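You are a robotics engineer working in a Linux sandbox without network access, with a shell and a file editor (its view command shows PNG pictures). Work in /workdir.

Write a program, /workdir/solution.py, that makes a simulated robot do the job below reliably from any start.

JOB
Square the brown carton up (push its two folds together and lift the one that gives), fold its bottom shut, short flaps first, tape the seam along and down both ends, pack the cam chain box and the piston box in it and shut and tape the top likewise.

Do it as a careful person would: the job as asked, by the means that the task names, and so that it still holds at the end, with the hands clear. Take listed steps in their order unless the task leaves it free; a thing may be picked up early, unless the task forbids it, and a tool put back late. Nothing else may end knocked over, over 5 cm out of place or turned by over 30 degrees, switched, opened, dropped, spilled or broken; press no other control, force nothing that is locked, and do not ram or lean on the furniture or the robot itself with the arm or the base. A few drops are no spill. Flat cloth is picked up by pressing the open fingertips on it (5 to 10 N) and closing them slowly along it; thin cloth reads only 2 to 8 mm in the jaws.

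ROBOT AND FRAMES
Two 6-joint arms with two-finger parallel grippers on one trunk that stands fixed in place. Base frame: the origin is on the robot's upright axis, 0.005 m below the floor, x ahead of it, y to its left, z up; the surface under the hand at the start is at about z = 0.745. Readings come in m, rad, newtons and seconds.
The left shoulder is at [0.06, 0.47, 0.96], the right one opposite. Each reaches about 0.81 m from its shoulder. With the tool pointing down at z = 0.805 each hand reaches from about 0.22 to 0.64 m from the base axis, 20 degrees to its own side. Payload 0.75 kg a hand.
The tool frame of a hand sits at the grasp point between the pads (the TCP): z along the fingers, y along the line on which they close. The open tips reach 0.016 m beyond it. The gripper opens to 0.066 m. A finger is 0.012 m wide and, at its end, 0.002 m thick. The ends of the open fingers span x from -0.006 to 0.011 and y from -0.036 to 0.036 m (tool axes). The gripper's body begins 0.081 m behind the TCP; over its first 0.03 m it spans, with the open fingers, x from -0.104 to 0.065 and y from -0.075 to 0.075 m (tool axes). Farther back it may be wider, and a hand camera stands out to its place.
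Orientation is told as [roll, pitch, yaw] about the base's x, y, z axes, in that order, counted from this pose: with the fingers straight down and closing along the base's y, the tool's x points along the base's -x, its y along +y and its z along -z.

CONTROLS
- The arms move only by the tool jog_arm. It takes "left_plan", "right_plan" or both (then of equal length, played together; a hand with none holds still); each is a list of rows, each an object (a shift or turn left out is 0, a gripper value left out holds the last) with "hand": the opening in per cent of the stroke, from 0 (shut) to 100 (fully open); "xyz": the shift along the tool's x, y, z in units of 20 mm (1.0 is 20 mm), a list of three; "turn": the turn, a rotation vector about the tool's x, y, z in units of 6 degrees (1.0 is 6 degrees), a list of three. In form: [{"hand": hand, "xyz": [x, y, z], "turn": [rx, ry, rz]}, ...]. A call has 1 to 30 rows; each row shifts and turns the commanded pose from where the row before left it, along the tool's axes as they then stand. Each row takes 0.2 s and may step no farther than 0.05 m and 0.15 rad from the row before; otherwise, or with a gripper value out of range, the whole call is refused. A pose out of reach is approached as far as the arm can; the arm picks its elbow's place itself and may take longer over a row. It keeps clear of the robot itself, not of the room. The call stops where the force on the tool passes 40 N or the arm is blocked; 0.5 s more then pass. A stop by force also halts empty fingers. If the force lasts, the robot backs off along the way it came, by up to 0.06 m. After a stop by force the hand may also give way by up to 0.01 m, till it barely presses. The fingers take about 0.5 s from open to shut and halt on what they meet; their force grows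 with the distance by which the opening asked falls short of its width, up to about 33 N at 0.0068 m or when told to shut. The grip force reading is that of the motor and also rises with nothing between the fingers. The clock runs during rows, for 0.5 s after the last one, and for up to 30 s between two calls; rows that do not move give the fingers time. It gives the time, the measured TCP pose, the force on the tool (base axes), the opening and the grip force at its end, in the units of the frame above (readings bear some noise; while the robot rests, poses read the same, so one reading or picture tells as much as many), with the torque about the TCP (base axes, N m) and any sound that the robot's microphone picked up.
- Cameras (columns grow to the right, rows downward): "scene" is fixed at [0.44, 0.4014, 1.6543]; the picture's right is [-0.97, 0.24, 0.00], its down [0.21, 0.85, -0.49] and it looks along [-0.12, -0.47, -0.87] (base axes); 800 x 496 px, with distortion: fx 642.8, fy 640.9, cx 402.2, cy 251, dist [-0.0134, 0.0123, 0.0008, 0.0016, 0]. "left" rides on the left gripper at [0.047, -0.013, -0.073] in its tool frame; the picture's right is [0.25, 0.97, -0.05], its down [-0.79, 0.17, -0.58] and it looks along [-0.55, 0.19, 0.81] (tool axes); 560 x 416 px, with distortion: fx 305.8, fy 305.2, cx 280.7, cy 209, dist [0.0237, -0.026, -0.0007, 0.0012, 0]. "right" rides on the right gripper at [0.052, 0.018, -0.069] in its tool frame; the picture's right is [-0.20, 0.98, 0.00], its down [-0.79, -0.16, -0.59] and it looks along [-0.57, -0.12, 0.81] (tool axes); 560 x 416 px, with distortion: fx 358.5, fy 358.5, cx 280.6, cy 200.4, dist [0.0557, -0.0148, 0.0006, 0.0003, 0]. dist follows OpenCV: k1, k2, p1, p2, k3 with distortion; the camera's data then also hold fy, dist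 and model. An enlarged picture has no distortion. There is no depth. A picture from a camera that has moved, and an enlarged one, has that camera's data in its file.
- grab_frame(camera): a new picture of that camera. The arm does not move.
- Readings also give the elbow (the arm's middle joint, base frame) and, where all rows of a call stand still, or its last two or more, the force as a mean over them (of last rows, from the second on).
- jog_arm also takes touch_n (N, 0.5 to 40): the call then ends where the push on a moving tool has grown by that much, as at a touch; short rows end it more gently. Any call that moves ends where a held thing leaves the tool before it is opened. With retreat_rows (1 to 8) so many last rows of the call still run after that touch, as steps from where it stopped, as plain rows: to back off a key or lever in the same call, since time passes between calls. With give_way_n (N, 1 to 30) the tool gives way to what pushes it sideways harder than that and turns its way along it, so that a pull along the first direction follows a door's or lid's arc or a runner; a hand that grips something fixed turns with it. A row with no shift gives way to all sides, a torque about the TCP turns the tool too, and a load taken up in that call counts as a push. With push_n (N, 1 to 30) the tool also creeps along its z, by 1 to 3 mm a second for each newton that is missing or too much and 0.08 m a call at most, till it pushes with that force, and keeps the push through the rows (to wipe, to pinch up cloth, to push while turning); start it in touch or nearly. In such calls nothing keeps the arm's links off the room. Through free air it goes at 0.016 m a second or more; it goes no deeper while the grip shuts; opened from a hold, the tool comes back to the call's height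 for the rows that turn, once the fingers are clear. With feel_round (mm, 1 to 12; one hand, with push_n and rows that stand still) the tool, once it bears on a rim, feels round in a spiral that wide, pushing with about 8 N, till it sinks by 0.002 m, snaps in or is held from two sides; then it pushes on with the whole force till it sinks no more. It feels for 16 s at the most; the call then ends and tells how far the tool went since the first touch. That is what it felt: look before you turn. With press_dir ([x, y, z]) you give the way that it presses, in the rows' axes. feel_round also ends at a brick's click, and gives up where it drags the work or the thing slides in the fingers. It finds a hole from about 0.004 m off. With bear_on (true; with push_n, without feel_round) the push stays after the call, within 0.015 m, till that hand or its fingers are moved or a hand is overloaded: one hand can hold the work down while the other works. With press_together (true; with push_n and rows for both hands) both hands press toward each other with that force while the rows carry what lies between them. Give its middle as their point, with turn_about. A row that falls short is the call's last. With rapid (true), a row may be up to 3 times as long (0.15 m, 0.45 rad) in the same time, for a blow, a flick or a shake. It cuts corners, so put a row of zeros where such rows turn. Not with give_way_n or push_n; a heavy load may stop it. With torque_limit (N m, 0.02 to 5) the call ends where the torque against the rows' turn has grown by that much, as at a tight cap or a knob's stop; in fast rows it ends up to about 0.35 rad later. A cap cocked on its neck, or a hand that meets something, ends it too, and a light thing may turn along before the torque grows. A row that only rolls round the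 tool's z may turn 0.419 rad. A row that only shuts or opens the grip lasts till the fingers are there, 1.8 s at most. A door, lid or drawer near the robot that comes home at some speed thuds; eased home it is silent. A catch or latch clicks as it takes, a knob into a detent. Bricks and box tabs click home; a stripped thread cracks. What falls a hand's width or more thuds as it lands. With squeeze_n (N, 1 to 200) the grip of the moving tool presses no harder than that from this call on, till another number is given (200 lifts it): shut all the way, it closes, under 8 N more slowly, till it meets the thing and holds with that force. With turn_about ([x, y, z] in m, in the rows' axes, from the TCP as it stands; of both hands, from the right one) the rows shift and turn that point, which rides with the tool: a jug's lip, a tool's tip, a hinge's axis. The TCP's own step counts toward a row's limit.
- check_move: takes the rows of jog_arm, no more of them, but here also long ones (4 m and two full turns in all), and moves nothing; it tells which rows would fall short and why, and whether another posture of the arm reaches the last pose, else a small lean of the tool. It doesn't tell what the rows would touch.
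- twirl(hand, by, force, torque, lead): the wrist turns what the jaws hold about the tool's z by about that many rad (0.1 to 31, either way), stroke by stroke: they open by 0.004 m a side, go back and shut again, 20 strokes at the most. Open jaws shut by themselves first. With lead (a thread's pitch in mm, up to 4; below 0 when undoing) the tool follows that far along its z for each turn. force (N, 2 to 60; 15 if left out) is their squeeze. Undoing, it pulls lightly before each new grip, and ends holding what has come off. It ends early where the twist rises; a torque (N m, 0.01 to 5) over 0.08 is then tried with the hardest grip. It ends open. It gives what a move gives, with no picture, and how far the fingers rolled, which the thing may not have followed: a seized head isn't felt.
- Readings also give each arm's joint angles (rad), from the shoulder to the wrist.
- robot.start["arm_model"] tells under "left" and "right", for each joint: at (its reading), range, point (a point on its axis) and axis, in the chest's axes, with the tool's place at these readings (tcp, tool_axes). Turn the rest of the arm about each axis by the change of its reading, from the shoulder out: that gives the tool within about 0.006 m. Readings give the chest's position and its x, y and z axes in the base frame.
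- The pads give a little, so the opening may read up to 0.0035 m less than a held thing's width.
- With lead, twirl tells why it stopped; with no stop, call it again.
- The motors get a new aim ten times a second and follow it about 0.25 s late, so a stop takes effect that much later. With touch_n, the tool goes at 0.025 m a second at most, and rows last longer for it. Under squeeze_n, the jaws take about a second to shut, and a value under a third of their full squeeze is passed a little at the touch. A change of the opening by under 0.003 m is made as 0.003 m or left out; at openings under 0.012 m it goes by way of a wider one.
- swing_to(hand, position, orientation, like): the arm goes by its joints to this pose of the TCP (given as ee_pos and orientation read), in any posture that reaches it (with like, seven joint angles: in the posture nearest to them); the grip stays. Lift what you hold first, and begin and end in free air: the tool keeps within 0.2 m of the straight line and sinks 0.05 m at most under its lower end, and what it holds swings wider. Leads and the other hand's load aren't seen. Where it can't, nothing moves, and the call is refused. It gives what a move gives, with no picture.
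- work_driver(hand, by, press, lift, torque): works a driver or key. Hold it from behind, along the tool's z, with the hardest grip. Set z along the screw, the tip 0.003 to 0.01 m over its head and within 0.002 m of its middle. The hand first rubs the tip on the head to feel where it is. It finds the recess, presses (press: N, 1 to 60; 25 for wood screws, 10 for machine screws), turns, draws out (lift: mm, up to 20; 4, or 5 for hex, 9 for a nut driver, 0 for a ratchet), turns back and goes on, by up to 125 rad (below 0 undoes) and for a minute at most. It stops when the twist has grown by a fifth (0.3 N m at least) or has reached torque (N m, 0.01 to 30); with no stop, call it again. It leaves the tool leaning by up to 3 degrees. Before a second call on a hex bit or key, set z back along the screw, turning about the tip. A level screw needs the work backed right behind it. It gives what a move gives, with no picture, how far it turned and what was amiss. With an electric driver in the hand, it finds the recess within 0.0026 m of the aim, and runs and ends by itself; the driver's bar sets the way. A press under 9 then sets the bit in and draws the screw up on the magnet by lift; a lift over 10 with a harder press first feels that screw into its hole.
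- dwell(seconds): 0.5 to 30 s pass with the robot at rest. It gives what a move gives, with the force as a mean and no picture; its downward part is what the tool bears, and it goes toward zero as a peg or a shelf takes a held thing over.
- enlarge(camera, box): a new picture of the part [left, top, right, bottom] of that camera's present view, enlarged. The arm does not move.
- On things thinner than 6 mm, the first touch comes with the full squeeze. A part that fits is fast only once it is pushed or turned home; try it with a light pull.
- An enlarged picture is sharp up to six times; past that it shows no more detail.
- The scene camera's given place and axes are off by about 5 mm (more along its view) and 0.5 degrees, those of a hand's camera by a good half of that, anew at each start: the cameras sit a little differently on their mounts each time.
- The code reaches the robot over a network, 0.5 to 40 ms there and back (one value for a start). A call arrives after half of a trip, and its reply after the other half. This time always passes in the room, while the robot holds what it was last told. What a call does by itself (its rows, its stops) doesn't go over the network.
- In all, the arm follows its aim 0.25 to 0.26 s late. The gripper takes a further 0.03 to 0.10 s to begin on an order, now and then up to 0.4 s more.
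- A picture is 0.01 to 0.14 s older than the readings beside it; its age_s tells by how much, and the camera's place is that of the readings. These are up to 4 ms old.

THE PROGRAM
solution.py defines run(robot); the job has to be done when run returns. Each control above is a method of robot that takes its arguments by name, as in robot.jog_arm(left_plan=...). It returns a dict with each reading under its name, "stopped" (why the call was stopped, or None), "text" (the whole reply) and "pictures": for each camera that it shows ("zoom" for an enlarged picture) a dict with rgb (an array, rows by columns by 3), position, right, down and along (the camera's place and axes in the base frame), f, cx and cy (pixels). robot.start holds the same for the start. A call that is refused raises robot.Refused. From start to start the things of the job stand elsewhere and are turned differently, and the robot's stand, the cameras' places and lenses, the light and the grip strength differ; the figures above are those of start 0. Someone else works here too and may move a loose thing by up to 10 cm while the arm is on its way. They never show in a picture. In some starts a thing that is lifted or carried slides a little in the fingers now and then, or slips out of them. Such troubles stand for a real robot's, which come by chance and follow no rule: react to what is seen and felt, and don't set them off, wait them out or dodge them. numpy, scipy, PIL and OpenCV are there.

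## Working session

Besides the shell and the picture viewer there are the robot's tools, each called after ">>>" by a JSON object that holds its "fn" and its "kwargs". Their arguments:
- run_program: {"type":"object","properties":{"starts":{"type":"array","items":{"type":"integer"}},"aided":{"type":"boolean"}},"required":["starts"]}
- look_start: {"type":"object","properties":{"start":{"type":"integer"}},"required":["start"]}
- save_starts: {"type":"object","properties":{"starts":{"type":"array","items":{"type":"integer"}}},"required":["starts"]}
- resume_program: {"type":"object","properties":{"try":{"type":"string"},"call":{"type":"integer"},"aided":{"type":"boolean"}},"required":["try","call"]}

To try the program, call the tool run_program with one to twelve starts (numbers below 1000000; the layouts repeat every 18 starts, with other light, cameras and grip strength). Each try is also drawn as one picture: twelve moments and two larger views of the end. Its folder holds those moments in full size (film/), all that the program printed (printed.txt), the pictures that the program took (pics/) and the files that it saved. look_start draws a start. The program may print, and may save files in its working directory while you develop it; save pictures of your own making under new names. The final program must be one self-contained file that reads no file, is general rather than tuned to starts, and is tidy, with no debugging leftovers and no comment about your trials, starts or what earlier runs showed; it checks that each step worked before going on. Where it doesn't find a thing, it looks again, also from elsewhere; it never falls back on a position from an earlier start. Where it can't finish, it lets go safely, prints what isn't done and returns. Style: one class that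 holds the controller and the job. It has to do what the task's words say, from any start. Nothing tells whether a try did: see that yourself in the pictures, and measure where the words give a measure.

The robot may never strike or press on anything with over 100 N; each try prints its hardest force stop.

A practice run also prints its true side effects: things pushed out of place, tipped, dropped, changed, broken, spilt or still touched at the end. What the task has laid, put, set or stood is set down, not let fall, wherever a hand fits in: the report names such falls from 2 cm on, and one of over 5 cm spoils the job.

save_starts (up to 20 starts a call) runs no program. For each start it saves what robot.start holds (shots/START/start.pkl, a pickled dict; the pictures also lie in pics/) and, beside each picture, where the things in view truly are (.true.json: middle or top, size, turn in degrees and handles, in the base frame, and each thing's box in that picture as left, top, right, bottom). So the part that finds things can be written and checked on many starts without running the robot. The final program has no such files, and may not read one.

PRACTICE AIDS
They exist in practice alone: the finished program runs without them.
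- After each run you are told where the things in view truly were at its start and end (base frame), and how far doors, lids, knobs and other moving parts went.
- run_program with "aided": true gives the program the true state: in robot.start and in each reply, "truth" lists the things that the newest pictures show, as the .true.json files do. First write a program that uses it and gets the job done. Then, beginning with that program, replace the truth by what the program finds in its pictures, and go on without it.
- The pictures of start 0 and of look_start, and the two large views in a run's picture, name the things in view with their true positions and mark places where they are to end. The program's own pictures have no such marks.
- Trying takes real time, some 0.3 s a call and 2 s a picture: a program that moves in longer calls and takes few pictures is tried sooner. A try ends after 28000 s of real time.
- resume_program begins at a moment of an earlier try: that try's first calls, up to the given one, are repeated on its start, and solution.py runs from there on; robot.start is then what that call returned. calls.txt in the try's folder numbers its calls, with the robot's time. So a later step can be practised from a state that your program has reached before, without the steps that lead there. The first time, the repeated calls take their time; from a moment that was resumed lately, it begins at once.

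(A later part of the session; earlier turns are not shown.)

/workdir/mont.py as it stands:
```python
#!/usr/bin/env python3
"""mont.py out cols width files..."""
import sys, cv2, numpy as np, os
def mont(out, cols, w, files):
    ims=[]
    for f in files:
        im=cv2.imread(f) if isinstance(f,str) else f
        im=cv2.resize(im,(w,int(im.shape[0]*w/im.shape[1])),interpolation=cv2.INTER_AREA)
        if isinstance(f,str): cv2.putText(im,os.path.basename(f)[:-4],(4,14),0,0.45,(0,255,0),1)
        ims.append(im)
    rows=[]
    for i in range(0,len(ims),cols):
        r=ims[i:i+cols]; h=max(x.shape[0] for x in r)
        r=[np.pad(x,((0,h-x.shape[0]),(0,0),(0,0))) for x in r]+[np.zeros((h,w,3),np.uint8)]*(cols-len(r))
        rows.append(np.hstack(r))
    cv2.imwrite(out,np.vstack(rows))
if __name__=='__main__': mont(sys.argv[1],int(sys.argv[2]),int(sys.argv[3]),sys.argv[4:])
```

View /workdir/view/a.png

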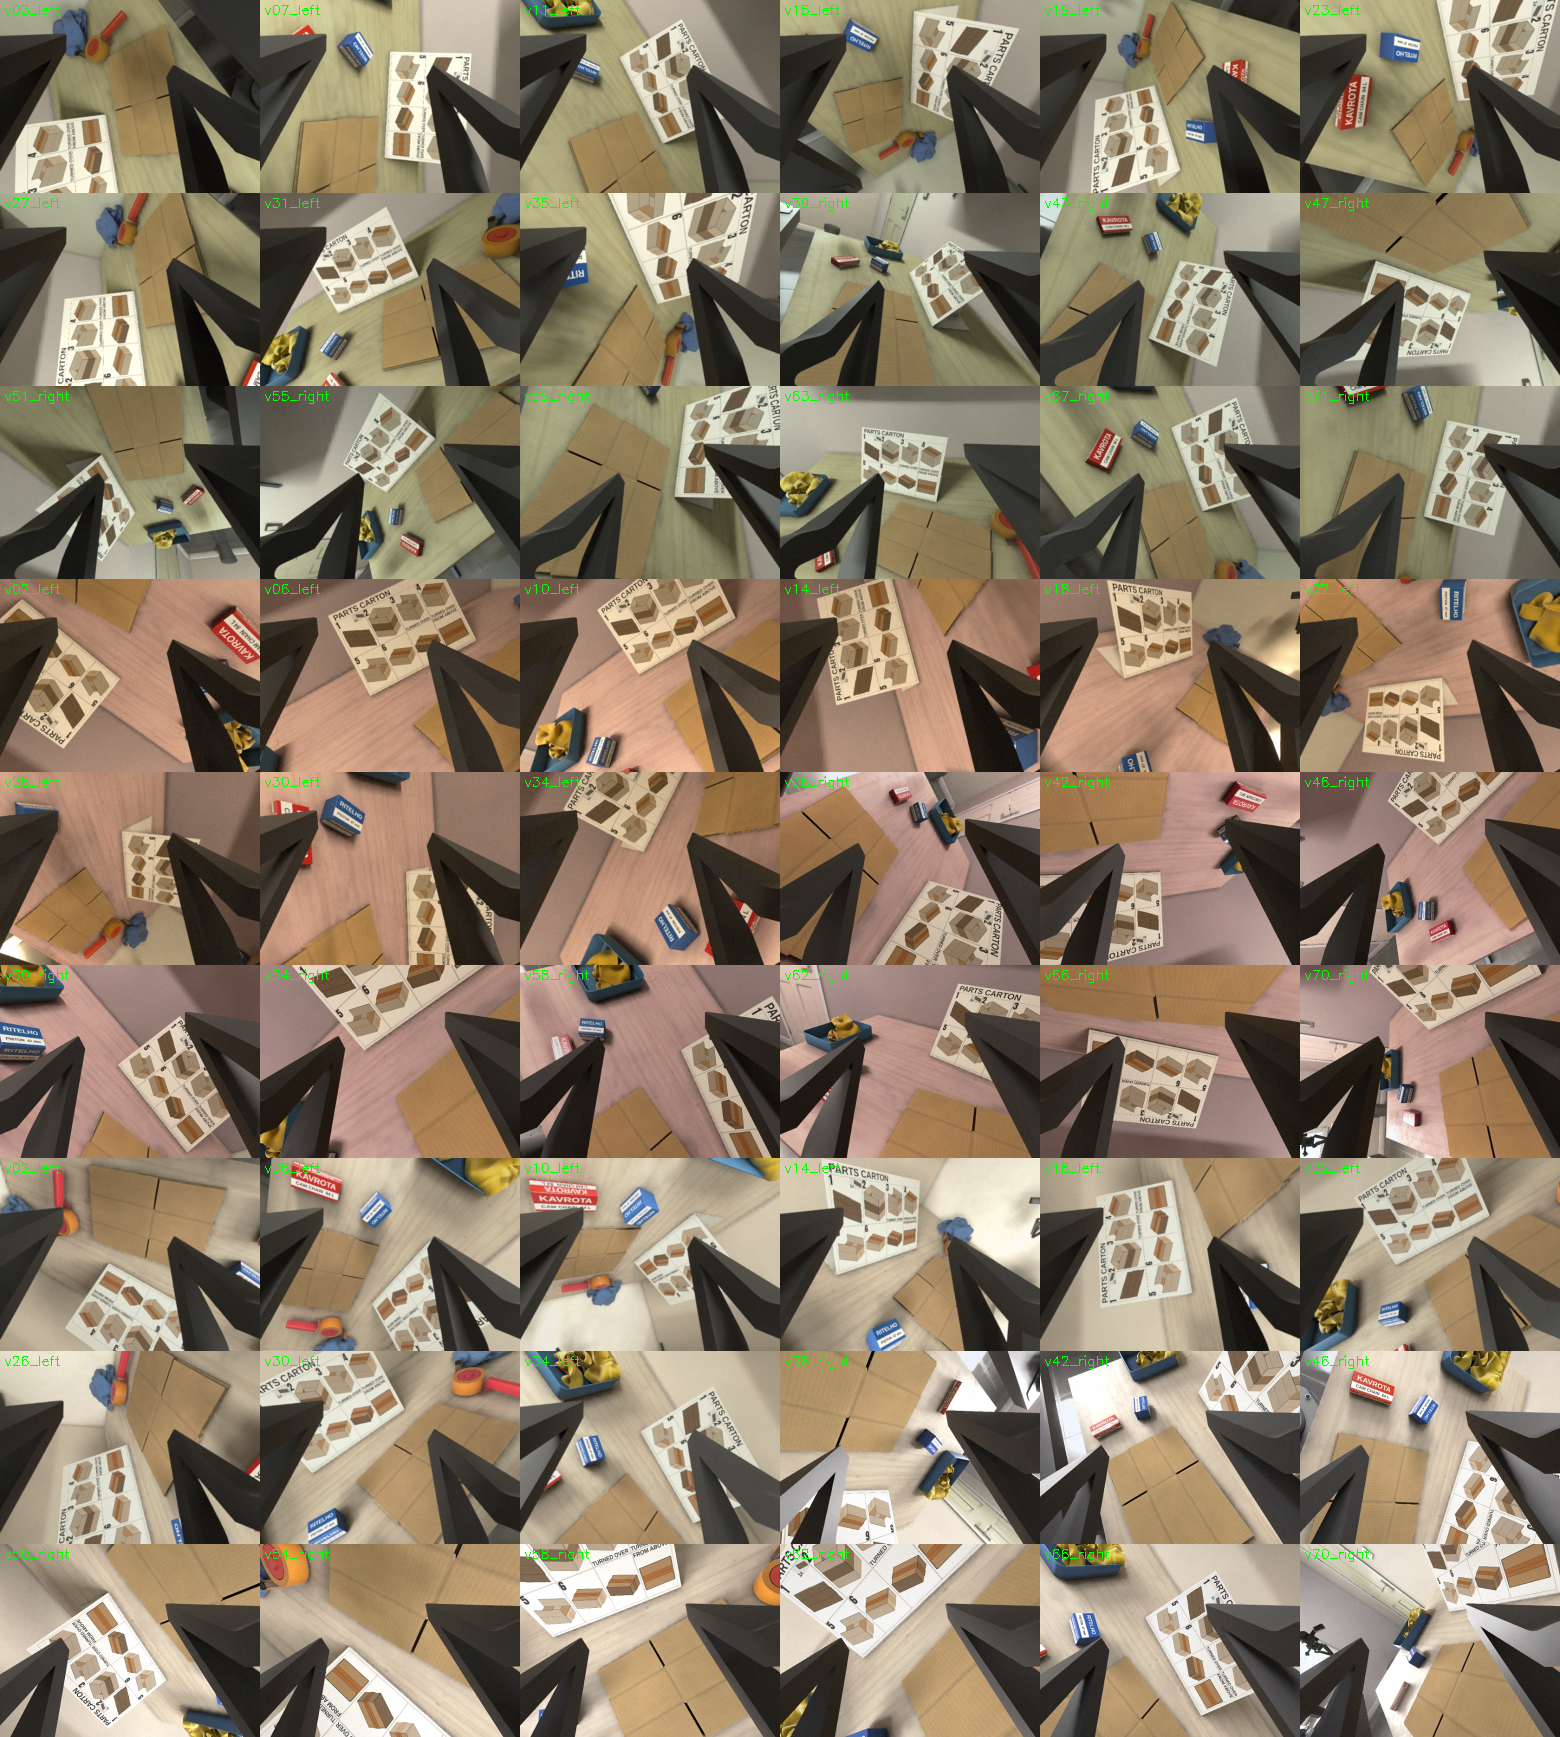

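```bash
cd /workdir; ls; ls runs
```

```text
__pycache__
idf.py
kin.py
last.sh
lib.py
mont.py
pics
runs
shots
solution.py
start0
tab.py
view
002_start9
003_start2
004_start5
006_start5
007_start14
008_start14
009_start14
010_start14
011_start14
012_start14
013_start14
014_start14
015_start12
015_start14
015_start5
```

```bash
cd /workdir; cat lib.py; cat solution.py; cat last.sh
```

```text
"""Development helpers (not part of the final program)."""
import numpy as np, cv2, pickle
from scipy.spatial.transform import Rotation as Rot
np.set_printoptions(precision=4, suppress=True, linewidth=200)
A=lambda *v: np.array(v,float)
X,Y,Z=np.eye(3)
R0=np.diag([-1.,1,-1])
D=np.pi/180
SH={'left':A(.06,.47,.96),'right':A(.06,-.47,.96)}
LO=A(-3.054,-1.815,.035,-3.054,-1.8326,-3.054); HI=A(3.054,1.2217,3.1067,3.054,2.199,3.054)
def rv(v): return Rot.from_rotvec(v).as_matrix()
def lg(R): return Rot.from_matrix(R).as_rotvec()
def unit(v): return v/np.linalg.norm(v)
def from_rpy(o): return Rot.from_euler('xyz',o).as_matrix()@R0
def to_rpy(R): return Rot.from_matrix(R@R0.T).as_euler('xyz')
def frame(z,x=None,y=None):
    z=unit(np.array(z,float))
    if x is not None:
        y=unit(np.cross(z,x)); x=np.cross(y,z)
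    else:
        x=unit(np.cross(y,z)); y=np.cross(z,x)
    return np.column_stack([x,y,z])
def Rz(a): c,s=np.cos(a),np.sin(a); return np.array([[c,-s,0],[s,c,0],[0,0,1.]])
def Ry(a): c,s=np.cos(a),np.sin(a); return np.array([[c,0,s],[0,1.,0],[-s,0,c]])
def Rx(a): c,s=np.cos(a),np.sin(a); return np.array([[1.,0,0],[0,c,-s],[0,s,c]])
def q6(h,j):
    q=np.array(j,float)[[0,1,3,4,5,6]]
    return q*A(-1,1,1,-1,1,-1) if h=='left' else q
def fk(h,q,full=False):
    R1=Rz(q[0]); R2=R1@Ry(q[1]); e=SH[h]+R2@A(.0595,0,.3); R3=R2@Ry(q[2]); w=e+.3*R3[:,2]
    R4=R3@Rz(q[3]); R5=R4@Ry(q[4]); R=R5@Rz(q[5]); p=w+.1997*R[:,2]
    if full: return p,R,[SH[h],SH[h],e,w,w,w],[Z,R1[:,1],R1[:,1],R3[:,2],R4[:,1],R[:,2]]
    return p,R
def wrap(a): return (a+np.pi)%(2*np.pi)-np.pi
def ik(h,p,R):
    w=p-.1997*R[:,2]-SH[h]; a=np.hypot(.0595,.3); off=np.arctan2(.0595,.3); d=np.linalg.norm(w)
    c=(d*d-a*a-.09)/(2*a*.3)
    if abs(c)>1: return []
    b=np.arccos(c); q1=np.arctan2(w[1],w[0])
    q2=np.arctan2(np.hypot(w[0],w[1]),w[2])-np.arctan2(.3*np.sin(b),a+.3*np.cos(b))-off; q3=b+off
    M=(Rz(q1)@Ry(q2+q3)).T@R
    q5=np.arccos(np.clip(M[2,2],-1,1)); q4=np.arctan2(M[1,2],M[0,2]); q7=np.arctan2(M[2,1],-M[2,0])
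    S=[A(q1,q2,q3,q4,q5,q7),A(q1,q2,q3,wrap(q4+np.pi),-q5,wrap(q7+np.pi))]
    return [q for q in S if (q>=LO).all() and (q<=HI).all()]
def project(c,P):
    P=np.asarray(P,float)-c['position']; z=P@c['along']; x=P@c['right']/z; y=P@c['down']/z
    if 'dist' in c:
        k1,k2,p1,p2,k3=c['dist']; r=x*x+y*y; g=1+k1*r+k2*r*r+k3*r**3
        x,y=x*g+2*p1*x*y+p2*(r+2*x*x),y*g+p1*(r+2*y*y)+2*p2*x*y
    return np.stack([c['cx']+c['f']*x,c['cy']+c.get('fy',c['f'])*y],-1)
def ray(c,uv):
    uv=np.asarray(uv,float); K=np.array([[c['f'],0,c['cx']],[0,c.get('fy',c['f']),c['cy']],[0,0,1]])
    n=cv2.undistortPoints(uv.reshape(-1,1,2),K,np.array(c.get('dist',np.zeros(5)),float)).reshape(uv.shape)
    return n[...,:1]*np.array(c['right'])+n[...,1:]*np.array(c['down'])+np.array(c['along'])
def onz(c,uv,z):
    d=ray(c,uv); o=np.array(c['position']); return o+d*((z-o[2])/d[...,2:])
class Ctl:
    def __init__(s,robot):
        s.robot=robot; s.r=robot.start; s.cmd={}; s.n=0
        for h in SH: s.cmd[h]=s.pose(h)
        if s.r['time_s']==0:
            s.scene()
            for h in SH: s.swing(h,*s.cmd[h])
        else:
            import glob,os
            for d in sorted(glob.glob('/workdir/runs/*/trace.pkl'))[::-1]:
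                m=[t for t in trace(d.split('/')[-2]) if -.01<s.r['time_s']-t[1]['time_s']<.5 and ('left_ee_pos' not in s.r or max(abs(A(*s.r[h+'_ee_pos'])-t[1][h+'_ee_pos']).max() for h in SH)<.0006)]
                if m: s.cmd=m[-1][0]; print('cmd from',d); break
    def swing(s,h,p,R,**kw):
        s.r=s.robot.swing_to(hand=h,position=list(map(float,p)),orientation=to_rpy(R).tolist(),**kw); s.cmd[h]=(np.array(p,float),R)
        pickle.dump((dict(s.cmd),{k:v for k,v in s.r.items() if k!='pictures'},kw),open('trace.pkl','ab'))
    def pose(s,h): return np.array(s.r[h+'_ee_pos']),from_rpy(s.r[h+'_orientation'])
    def q(s,h): return q6(h,s.r[h+'_joint angles'])
    def F(s,h): return np.array(s.r.get(h+'_mean force',s.r[h+'_wrist_force']))
    def T(s,name):
        for t in s.r['truth']:
            if t['name'].endswith(name): return t
    def show(s,h,tag=''):
        p,R=s.pose(h); c,Rc=s.cmd[h]
        f=lambda v,n=0:'('+' '.join(f'{x:.{n}f}' for x in v)+')'
        print(f"{tag} t={s.r['time_s']} {h[0]} p={f(p*1e3)} e={f((p-c)*1e3)} r={f(lg(R@Rc.T)/D)} F={f(s.F(h))} o={s.r[h+'_opening']*1e3:.1f}")
    def play(s,paths,grip=None,**kw):
        n=len(next(iter(paths.values())))
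        for i in range(0,n,30):
            plans={}
            for h,path in paths.items():
                p,R=s.cmd[h]; rows=[]
                for p1,R1 in path[i:i+30]:
                    rows.append({'xyz':(R.T@(p1-p)/.02).tolist(),'turn':(lg(R.T@R1)/(6*D)).tolist()}); p,R=p1,R1
                if grip and h in grip and i==0: rows[0]['hand']=grip[h]
                plans[h+'_plan']=rows; s.cmd[h]=(p,R)
            s.r=s.robot.jog_arm(**plans,**kw)
            pickle.dump((dict(s.cmd),{k:v for k,v in s.r.items() if k!='pictures'},kw),open('trace.pkl','ab'))
            for l in s.r['text'].split('\n'):
                if 'out of reach' in l: print('REACH',l)
            if s.r['stopped']:
                print('STOP',s.r['stopped'].replace(' (the readings are from after the stop)',''))
                for h in paths: s.cmd[h]=s.pose(h)
                return False
        return True
    def go(s,step=.03,turn=.12,grip=None,left=None,right=None,**kw):
        """left/right: a pose or list of poses (p,R); R may be None."""
        W={h:(w if isinstance(w,list) else [w]) for h,w in (('left',left),('right',right)) if w is not None}
        cur={h:s.cmd[h] for h in W}; paths={h:[] for h in W}
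        for k in range(len(next(iter(W.values())))):
            tg={h:(np.array(W[h][k][0],float),cur[h][1] if W[h][k][1] is None else W[h][k][1]) for h in W}
            n=max(1,*[int(np.ceil(max(np.linalg.norm(tg[h][0]-cur[h][0])/step,np.linalg.norm(lg(tg[h][1]@cur[h][1].T))/turn)-1e-6)) for h in W])
            for h in W:
                w=lg(tg[h][1]@cur[h][1].T)
                paths[h]+=[(cur[h][0]+(tg[h][0]-cur[h][0])*t,rv(w*t)@cur[h][1]) for t in np.arange(1,n+1)/n]
            cur=tg
        return s.play(paths,grip,**kw)
    def to(s,h,p,R=None,**kw): return s.go(**{h:(p,R)},**kw)
    def by(s,h,d,**kw): return s.to(h,s.cmd[h][0]+np.array(d,float),**kw)
    def joint_to(s,h,p,R,pick=None,grip=None):
        q0=min(ik(h,*s.cmd[h]),key=lambda q:abs(q-s.q(h)).sum()); S=ik(h,np.array(p,float),R)
        assert S,('unreachable',h,p)
        q1=min(S,key=pick or (lambda q:abs(q-q0).sum()))
        n=2
        while True:
            path=[fk(h,q0+(q1-q0)*t) for t in np.arange(n+1)/n]
            if all(np.linalg.norm(a[0]-b[0])<.04 and np.linalg.norm(lg(a[1].T@b[1]))<.13 for a,b in zip(path,path[1:])) and abs(q1-q0).max()/n<.2: break
            n+=1
        return s.play({h:path[1:]},grip and {h:grip})
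    def grip(s,h,v,n=2,**kw):
        s.r=s.robot.jog_arm(**{h+'_plan':[{'hand':v}]+[{}]*n},**kw)
    def wait(s,t=.5): s.r=s.robot.dwell(seconds=t)
    def pic(s,cam,name=None,at=None,size=None,box=None):
        if at is not None:
            c=s.scene(); u=project(c,at); w=size*c['f']/((np.array(at)-c['position'])@c['along'])/2
            w=min(w,399); hh=w*.62; u=np.clip(u,[w,hh],[800-w,496-hh]); box=[int(u[0]-w),int(u[1]-hh),int(u[0]+w),int(u[1]+hh)]
        r=s.robot.enlarge(camera=cam,box=box) if box else s.robot.grab_frame(camera=cam)
        c=r['pictures']['zoom' if box else cam]
        if 'truth' in r: s.r['truth']=r['truth']
        if name:
            cv2.imwrite(f'v{s.n:02d}_{name}.png',c['rgb'][...,::-1])
            pickle.dump((c,{k:v for k,v in s.r.items() if k!='pictures'}),open(f'v{s.n:02d}_{name}.pkl','wb')); s.n+=1
        return c
    def scene(s):
        if not hasattr(s,'_scene'):
            s._scene=s.robot.start.get('pictures',{}).get('scene') or s.pic('scene')
        return s._scene
def ortho(c,o,u,v,w,h,res,grid=None):
    """Picture of the plane through o (centre) with image right=u, up=v."""
    nx,ny=int(w/res),int(h/res); a,b=np.meshgrid((np.arange(nx)-nx/2)*res,(ny/2-np.arange(ny))*res)
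    m=project(c,np.array(o)+a[...,None]*u+b[...,None]*v).astype(np.float32)
    im=cv2.remap(np.ascontiguousarray(c['rgb'][...,::-1]),m[...,0],m[...,1],cv2.INTER_CUBIC)
    if grid:
        for i in range(-100,100):
            for j in range(-100,100):
                x,y=int(nx/2+i*grid/res),int(ny/2-j*grid/res)
                if 0<=x<nx and 0<=y<ny: cv2.circle(im,(x,y),2 if i%5==0 and j%5==0 else 0,(255,255,0) if i or j else (0,0,255),-1)
    return im
def quiet():
    import sys
    sys.stdout=open('log.txt','w',buffering=1)
def state(c,tag='',only='wbt'):
    o=[]
    for t in c.r['truth']:
        n=t['name']
        if 'now' in t and n.split()[3][0] in only: o.append(''.join(w[0] if w!='back' else 'k' for w in n.split()[2:4])+f"={t['now']:.1f}")
    C=c.T(' carton')
    print('  ',tag,' '.join(sorted(o,key=lambda x:x[1]+x[0])),C and (C['centre'],C['yaw'],C['tilt']))
def touch(c,h,d,dist,n=4,back=0):
    """Move along d till the push grows by n newtons."""
    d=unit(np.array(d,float)); p,R=c.cmd[h]; k=int(np.ceil(dist/.003))
    hit=not c.play({h:[(p+d*dist*(i+1)/k,R) for i in range(k)]},touch_n=n)
    c.show(h,'touch' if hit else 'NO touch')
    if back: c.by(h,-d*back)
    return hit
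def jac(h,q):
    p,R,pts,ax=fk(h,q,True)
    return np.array([np.r_[np.cross(a,p-o),a] for o,a in zip(pts,ax)]).T
def trace(d):
    import glob
    f=open(glob.glob(f'/workdir/runs/{d}*')[0]+'/trace.pkl','rb'); o=[]
    while True:
        try: o.append(pickle.load(f))
        except EOFError: return o

# ---------- collision model ----------
def hand_balls(o=.066,cam=(.05,0,-.071)):
    B=[]
    for s in (-1,1):
        y=lambda t:s*(o/2+t)
        B+=[(-.001,y(.001),.014,.002),(.007,y(.001),.014,.002),(-.003,y(.002),.003,.005),(.007,y(.002),.003,.005),(-.007,y(.004),-.012,.007),(.008,y(.004),-.012,.007),
            (-.013,y(.006),-.03,.009),(.011,y(.006),-.03,.009),(-.019,y(.009),-.052,.012),(.017,y(.009),-.052,.012),(0,y(.009),-.07,.02)]
    B+=[(x,y,-.096,.016) for x in (-.008,.008) for y in np.linspace(-.062,.062,7)]
    B+=[(-.02,0,-.108,.031),(-.094,0,-.112,.031),(-.06,0,-.125,.016),(*cam,.016),(0,0,-.15,.032),(0,0,-.2,.04)]
    return np.array(B)
def balls(h,q,H):
    p,R,pts,ax=fk(h,q,True); s,e,w=pts[0],pts[2],pts[3]
    return np.vstack([np.c_[p+H[:,:3]@R.T,H[:,3]],[[*(e+(w-e)*t),.04] for t in np.linspace(0,.85,7)]])
def box_dist(B,box):
    c,R,half=box; d=abs((B[:,:3]-c)@R)-half
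    return np.linalg.norm(np.maximum(d,0),axis=1)+np.minimum(d.max(1),0)-B[:,3]
def world(T,z0):
    O={'table':(A(.6,0,z0-.05),np.eye(3),A(.5,1.2,.05)),'deck':(A(0,0,.81),np.eye(3),A(.19,.65,.025))}
    for t in T.values():
        n=t['name']
        if 'size' in t and 'centre' in t and len(t['size'])==3 and n!='brown carton': O[n]=(A(*t['centre']),Rz(t['yaw']*D),A(*t['size'])/2)
        elif 'shirt' in n: O[n]=(A(*t['centre']),np.eye(3),A(.1,.11,.05))
    return O
def clearance(h,q,O,H,other=None,why=False):
    B=balls(h,q,H); d={n:box_dist(B,b).min() for n,b in O.items()}
    if other is not None: d['arm']=(np.linalg.norm(B[:,None,:3]-other[:,:3],axis=2)-B[:,None,3]-other[:,3]).min()
    n=len(H); d['self']=(np.linalg.norm(B[n-5,:3]-B[n:,:3],axis=1)-.031-.03).min()+.03
    d['base']=box_dist(B[:n],(SH[h]+A(0,0,.05),np.eye(3),A(.07,.07,.2))).min()
    k=min(d,key=d.get)
    return (d[k],k) if why else d[k]
def plan(h,q0,q1,O,H,other,margin=.025,seed=0):
    g=np.random.default_rng(seed); f=lambda q:clearance(h,q,O,H,other)
    m=min(margin,f(q0)-.002,f(q1)-.002)
    def free(a,b):
        n=int(abs(b-a).max()/.06)+2; Q=[a+(b-a)*t for t in np.linspace(0,1,n)]
        return all(f(Q[i])>=m for i in g.permutation(n))
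    if free(q0,q1): return [q1]
    for k in range(400):
        s=.1+k*.004
        a=np.clip(q0+A(0,-.3,-.1,0,0,0)*g.uniform(0,2)+g.normal(0,s,6)*.5,LO+.1,HI-.1); b=np.clip(q1+A(0,-.3,-.1,0,0,0)*g.uniform(0,2)+g.normal(0,s,6)*.5,LO+.1,HI-.1)
        a[2]=max(a[2],.45); b[2]=max(b[2],.45)
        if f(a)>m and f(b)>m and free(q0,a) and free(b,q1) and free(a,b):
            return [a,q1] if free(a,q1) else [b,q1] if free(q0,b) else [a,b,q1]
    raise RuntimeError('no path')
OTHER={'left':'right','right':'left'}
def travel(c,h,q1,O,extra=None,margin=.025):
    H=hand_balls(c.r[h+'_opening']); o=OTHER[h]
    if extra is not None: H=np.vstack([extra,H])
    q=c.q(h)
    for w in plan(h,q,q1,O,H,balls(o,c.q(o),hand_balls(c.r[o+'_opening'])),margin):
        n=int(abs(w-q).max()/1.0)+1
        for t in np.arange(1,n+1)/n:
            x=q+(w-q)*t; j=x*A(-1,1,1,-1,1,-1) if h=='left' else x
            c.swing(h,*fk(h,x),like=np.insert(j,2,0).tolist())
        q=w
import sys; sys.path.insert(0,'/workdir')
from lib import *
def run(robot):
    quiet()
    c=Ctl(robot); g=np.random.default_rng(1); T={t['name']:t for t in c.r['truth']}
    z0=c.T('box')['foot_top_z'][0]
    O={'table':(A(.6,0,z0+.01),np.eye(3),A(.5,1.2,.05)),'deck':(A(0,0,.81),np.eye(3),A(.19,.65,.025)),'far':(A(.85,0,.9),np.eye(3),A(.25,1,.3))}
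    for h,sg in (('left',1),('right',-1)):
        o=OTHER[h]; travel(c,o,ik(o,A(.3,-sg*.6,1.05),R0)[0],O)
        cam=robot.start['pictures'][h]; Rs=from_rpy(robot.start[h+'_orientation'])
        camp=Rs.T@(cam['position']-robot.start[h+'_ee_pos']); along=Rs.T@cam['along']
        Q=[]
        while len(Q)<36:
            tg=A(g.uniform(.5,.72),g.uniform(-.25,.1),.8); p=A(g.uniform(.15,.5),g.uniform(-.5,.45),g.uniform(.93,1.3)); d=unit(tg-p)
            R=rv(d*g.uniform(0,6.3))@frame(d,x=Z)@frame(along,x=X).T
            S=[q for q in ik(h,p-R@camp,R) if (q>LO+.15).all() and (q<HI-.15).all() and q[2]>.6 and abs(q[4])>.3 and clearance(h,q,O,hand_balls(),balls(o,c.q(o),hand_balls()))>.05]
            if S: Q.append(S[g.integers(len(S))])
        while Q:
            i=int(np.argmin([abs(q-c.q(h)).sum() for q in Q])); q=Q.pop(i)
            try: travel(c,h,q,O)
            except Exception as e: print('fail',e); continue
            print(h,((c.q(h)-q)*1e3).round(0))
            c.pic(h,h)
            for t in c.r['truth']: T[t['name']]=t
    travel(c,h,ik(h,A(.3,-.6,1.05),R0)[0],O); c.pic('scene','scene')
    pickle.dump(T,open('T.pkl','wb'))
#!/bin/bash
# last.sh [cols] [width]: log of the last run and a montage of its saved pictures
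cd /workdir; d=$(ls -d runs/* | sort -V | tail -1); echo $d; cat $d/log.txt | cut -c1-${3:-260}
ls $d/v*.png >/dev/null 2>&1 && python3 mont.py view/a.png ${1:-3} ${2:-530} $d/v*.png; tail -1 $d/calls.txt
```

View /workdir/start0/pics/000_scene.png

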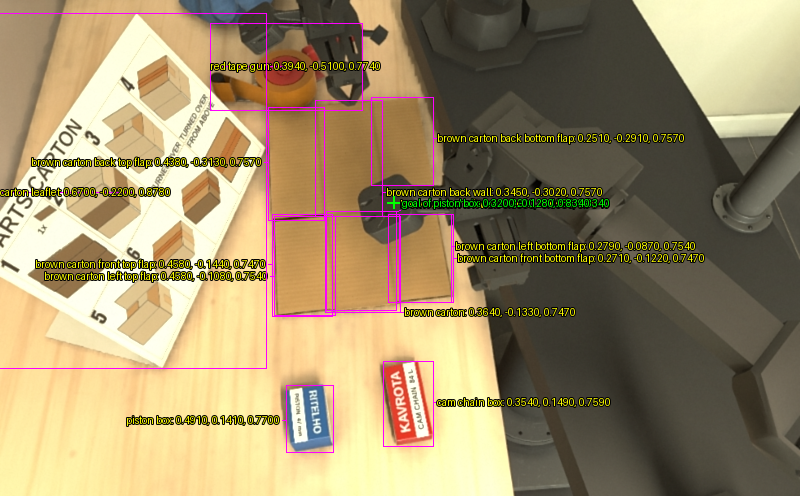

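```bash
cd /workdir; python3 -c "
import pickle
T=pickle.load(open('runs/015_start14/T.pkl','rb'))
for k,v in T.items(): print({a:b for a,b in v.items() if a not in('box',)})
"; cat idf.py
```

```text
{'name': 'brown carton', 'centre': [0.39, -0.14, 0.749], 'size': [0.24, 0.101, 0.004], 'yaw': -87.0, 'tilt': 0, 'foot_top_z': [0.747, 0.751]}
{'name': 'cam chain box', 'centre': [0.37, 0.198, 0.761], 'size': [0.108, 0.051, 0.028], 'yaw': -102.0, 'tilt': 0, 'foot_top_z': [0.747, 0.775]}
{'name': 'brown carton inside', 'top': [0.346, -0.142, 0.836], 'size': [0.228, 0.158], 'yaw': -87.0}
{'name': 'piston box', 'centre': [0.479, 0.224, 0.773], 'size': [0.074, 0.053, 0.051], 'yaw': -32.0, 'tilt': 0, 'foot_top_z': [0.747, 0.798]}
{'name': 'brown carton left wall', 'centre': [0.389, -0.105, 0.756], 'moves': 'turns', 'axis': [-1.0, -0.05, 0.0], 'pivot': [0.393, -0.19, 0.757], 'now': 2.0, 'shut_open': [90.0, 0.0]}
{'name': 'brown carton left bottom flap', 'centre': [0.299, -0.109, 0.756], 'handles': [[0.265, -0.138, 0.757]], 'moves': 'turns', 'axis': [0.05, -1.0, 0.03], 'pivot': [0.342, -0.107, 0.756], 'now': 0.0, 'shut_open': [90.0, 0.0]}
{'name': 'brown carton front bottom flap', 'centre': [0.297, -0.145, 0.749], 'handles': [[0.26, -0.107, 0.749]], 'moves': 'turns', 'axis': [-0.05, 1.0, 0.0], 'pivot': [0.34, -0.143, 0.749], 'now': 0.0, 'shut_open': [90.0, 0.0]}
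{'name': 'brown carton left top flap', 'centre': [0.479, -0.101, 0.756], 'handles': [[0.513, -0.099, 0.756]], 'moves': 'turns', 'axis': [-0.05, 1.0, -0.03], 'pivot': [0.435, -0.103, 0.756], 'now': 0.0, 'shut_open': [90.0, 0.0]}
{'name': 'brown carton front top flap', 'centre': [0.484, -0.136, 0.749], 'handles': [[0.519, -0.134, 0.749]], 'moves': 'turns', 'axis': [0.05, -1.0, 0.0], 'pivot': [0.441, -0.138, 0.749], 'now': 0.0, 'shut_open': [90.0, 0.0]}
{'name': 'brown carton back wall', 'centre': [0.398, -0.31, 0.759], 'moves': 'turns', 'axis': [-1.0, -0.05, 0.0], 'pivot': [0.404, -0.43, 0.757], 'now': 178.0, 'shut_open': [90.0, 0.0]}
{'name': 'brown carton back bottom flap', 'centre': [0.305, -0.314, 0.759], 'handles': [[0.272, -0.355, 0.759]], 'moves': 'turns', 'axis': [0.05, -1.0, 0.0], 'pivot': [0.348, -0.312, 0.759], 'now': 0.0, 'shut_open': [90.0, 0.0]}
{'name': 'brown carton back top flap', 'centre': [0.492, -0.306, 0.759], 'handles': [[0.527, -0.304, 0.759]], 'moves': 'turns', 'axis': [-0.05, 1.0, 0.0], 'pivot': [0.449, -0.308, 0.759], 'now': 0.0, 'shut_open': [90.0, 0.0]}
{'name': 'brown carton right wall', 'centre': [0.4, -0.345, 0.752], 'moves': 'turns', 'axis': [-1.0, -0.05, 0.0], 'pivot': [0.396, -0.26, 0.751], 'now': 2.0, 'shut_open': [90.0, 0.0]}
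{'name': 'brown carton right bottom flap', 'centre': [0.31, -0.349, 0.752], 'handles': [[0.274, -0.324, 0.751]], 'moves': 'turns', 'axis': [-0.05, 1.0, -0.03], 'pivot': [0.353, -0.347, 0.752], 'now': -0.0, 'shut_open': [90.0, 0.0]}
{'name': 'brown carton right top flap', 'centre': [0.49, -0.341, 0.752], 'handles': [[0.525, -0.339, 0.752]], 'moves': 'turns', 'axis': [0.05, -1.0, 0.03], 'pivot': [0.447, -0.343, 0.752], 'now': -0.0, 'shut_open': [90.0, 0.0]}
{'name': 'red tape gun', 'centre': [0.438, -0.503, 0.776], 'size': [0.307, 0.125, 0.058], 'yaw': -14.0, 'tilt': 0, 'foot_top_z': [0.747, 0.805], 'handles': [[0.343, -0.497, 0.776]]}
{'name': 'blue work t-shirt', 'centre': [0.591, -0.744, 0.793], 'corners': [[0.483, -0.832, 0.762], [0.68, -0.831, 0.752], [0.711, -0.707, 0.757], [0.512, -0.651, 0.815]], 'top_z': 0.888, 'own_corners': [[0.542, -0.839, 0.749], [0.563, -0.809, 0.749], [0.625, -0.843, 0.778], [0.61, -0.841, 0.751]], 'lies_open': 0.12, 'neck': [0.616, -0.687, 0.826]}
{'name': 'carton leaflet', 'centre': [0.775, -0.204, 0.88], 'size': [0.42, 0.193, 0.265], 'yaw': -101.0, 'tilt': 0, 'foot_top_z': [0.747, 1.013]}
{'name': 'blue towel tub', 'centre': [0.64, 0.424, 0.775], 'size': [0.188, 0.224, 0.056], 'yaw': -94.0, 'tilt': 0, 'foot_top_z': [0.747, 0.803]}
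{'name': 'yellow towel', 'centre': [0.662, 0.424, 0.778], 'corners': [[0.57, 0.352, 0.765], [0.674, 0.34, 0.752], [0.761, 0.526, 0.802], [0.703, 0.525, 0.787]], 'top_z': 0.828, 'own_corners': [[0.629, 0.42, 0.752], [0.57, 0.352, 0.765], [0.588, 0.388, 0.792], [0.749, 0.529, 0.768]], 'lies_open': 0.21}
from lib import *
from scipy.optimize import least_squares
T=trace('011'); st=pickle.load(open('shots/14/start.pkl','rb'))
def grav(h,q):
    p,R,pts,ax=fk(h,q,True); s,e,w=pts[0],pts[2],pts[3]
    ms=[(1,.8,s+(e-s)*.69),(2,.32,e+(w-e)*.35),(3,.41,e+(w-e)*.84),(4,.115,w+R[:,2]*.047),(5,.6,w+R@A(-.025,0,.11))]
    return np.array([sum(a@np.cross(c-o,-9.81*m*Z) for k,m,c in ms if k>=j) for j,(o,a) in enumerate(zip(pts,ax))])
for h in SH:
  pose=lambda r:(A(*r[h+'_ee_pos']),from_rpy(r[h+'_orientation']))
  p0,Rs=pose(st); rows=[]
  for cmd,r,kw in T:
    if h+'_mean force' not in r: continue
    q=min(ik(h,*pose(r)),key=lambda a:abs(a-q6(h,r[h+'_joint angles'])).sum()); p,R,pts,ax=fk(h,q,True)
    J=np.array([np.r_[np.cross(a,pts[-1]-o),a] for o,a in zip(pts,ax)]).T
    rows.append((q,Rs.T@(cmd[h][0]-p0),Rs.T@cmd[h][1],J.T@np.r_[r[h+'_mean force'],r[h+'_ft_torque']],grav(h,q)))
  tau=np.array([r[3] for r in rows]); G=np.array([r[4] for r in rows])
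  def E(x):
    Rc=rv(x[3:6])@R0
    return np.array([q-min(ik(h,p0+x[:3]+Rc@dp,Rc@dR),key=lambda a:abs(a-q).sum()) for q,dp,dR,_,_ in rows])
  f=lambda x:np.r_[(E(x)-tau*x[6:12]-G*x[12:18]).ravel(),x[12:18]*.01]
  o=least_squares(f,np.zeros(18)); x=o.x
  print(h,'dp',x[:3]*1e3,'drot',x[3:6]*1e3,'\nK',1/x[6:12],'sag mrad/Nm',x[12:18]*1e3,'\nres',o.fun[:-6].reshape(-1,6).std(0)*1e3)
  e=E(x); print(np.percentile(e*1e3,[3,20,50,80,97],axis=0).round(1), G.mean(0),G.std(0))
```

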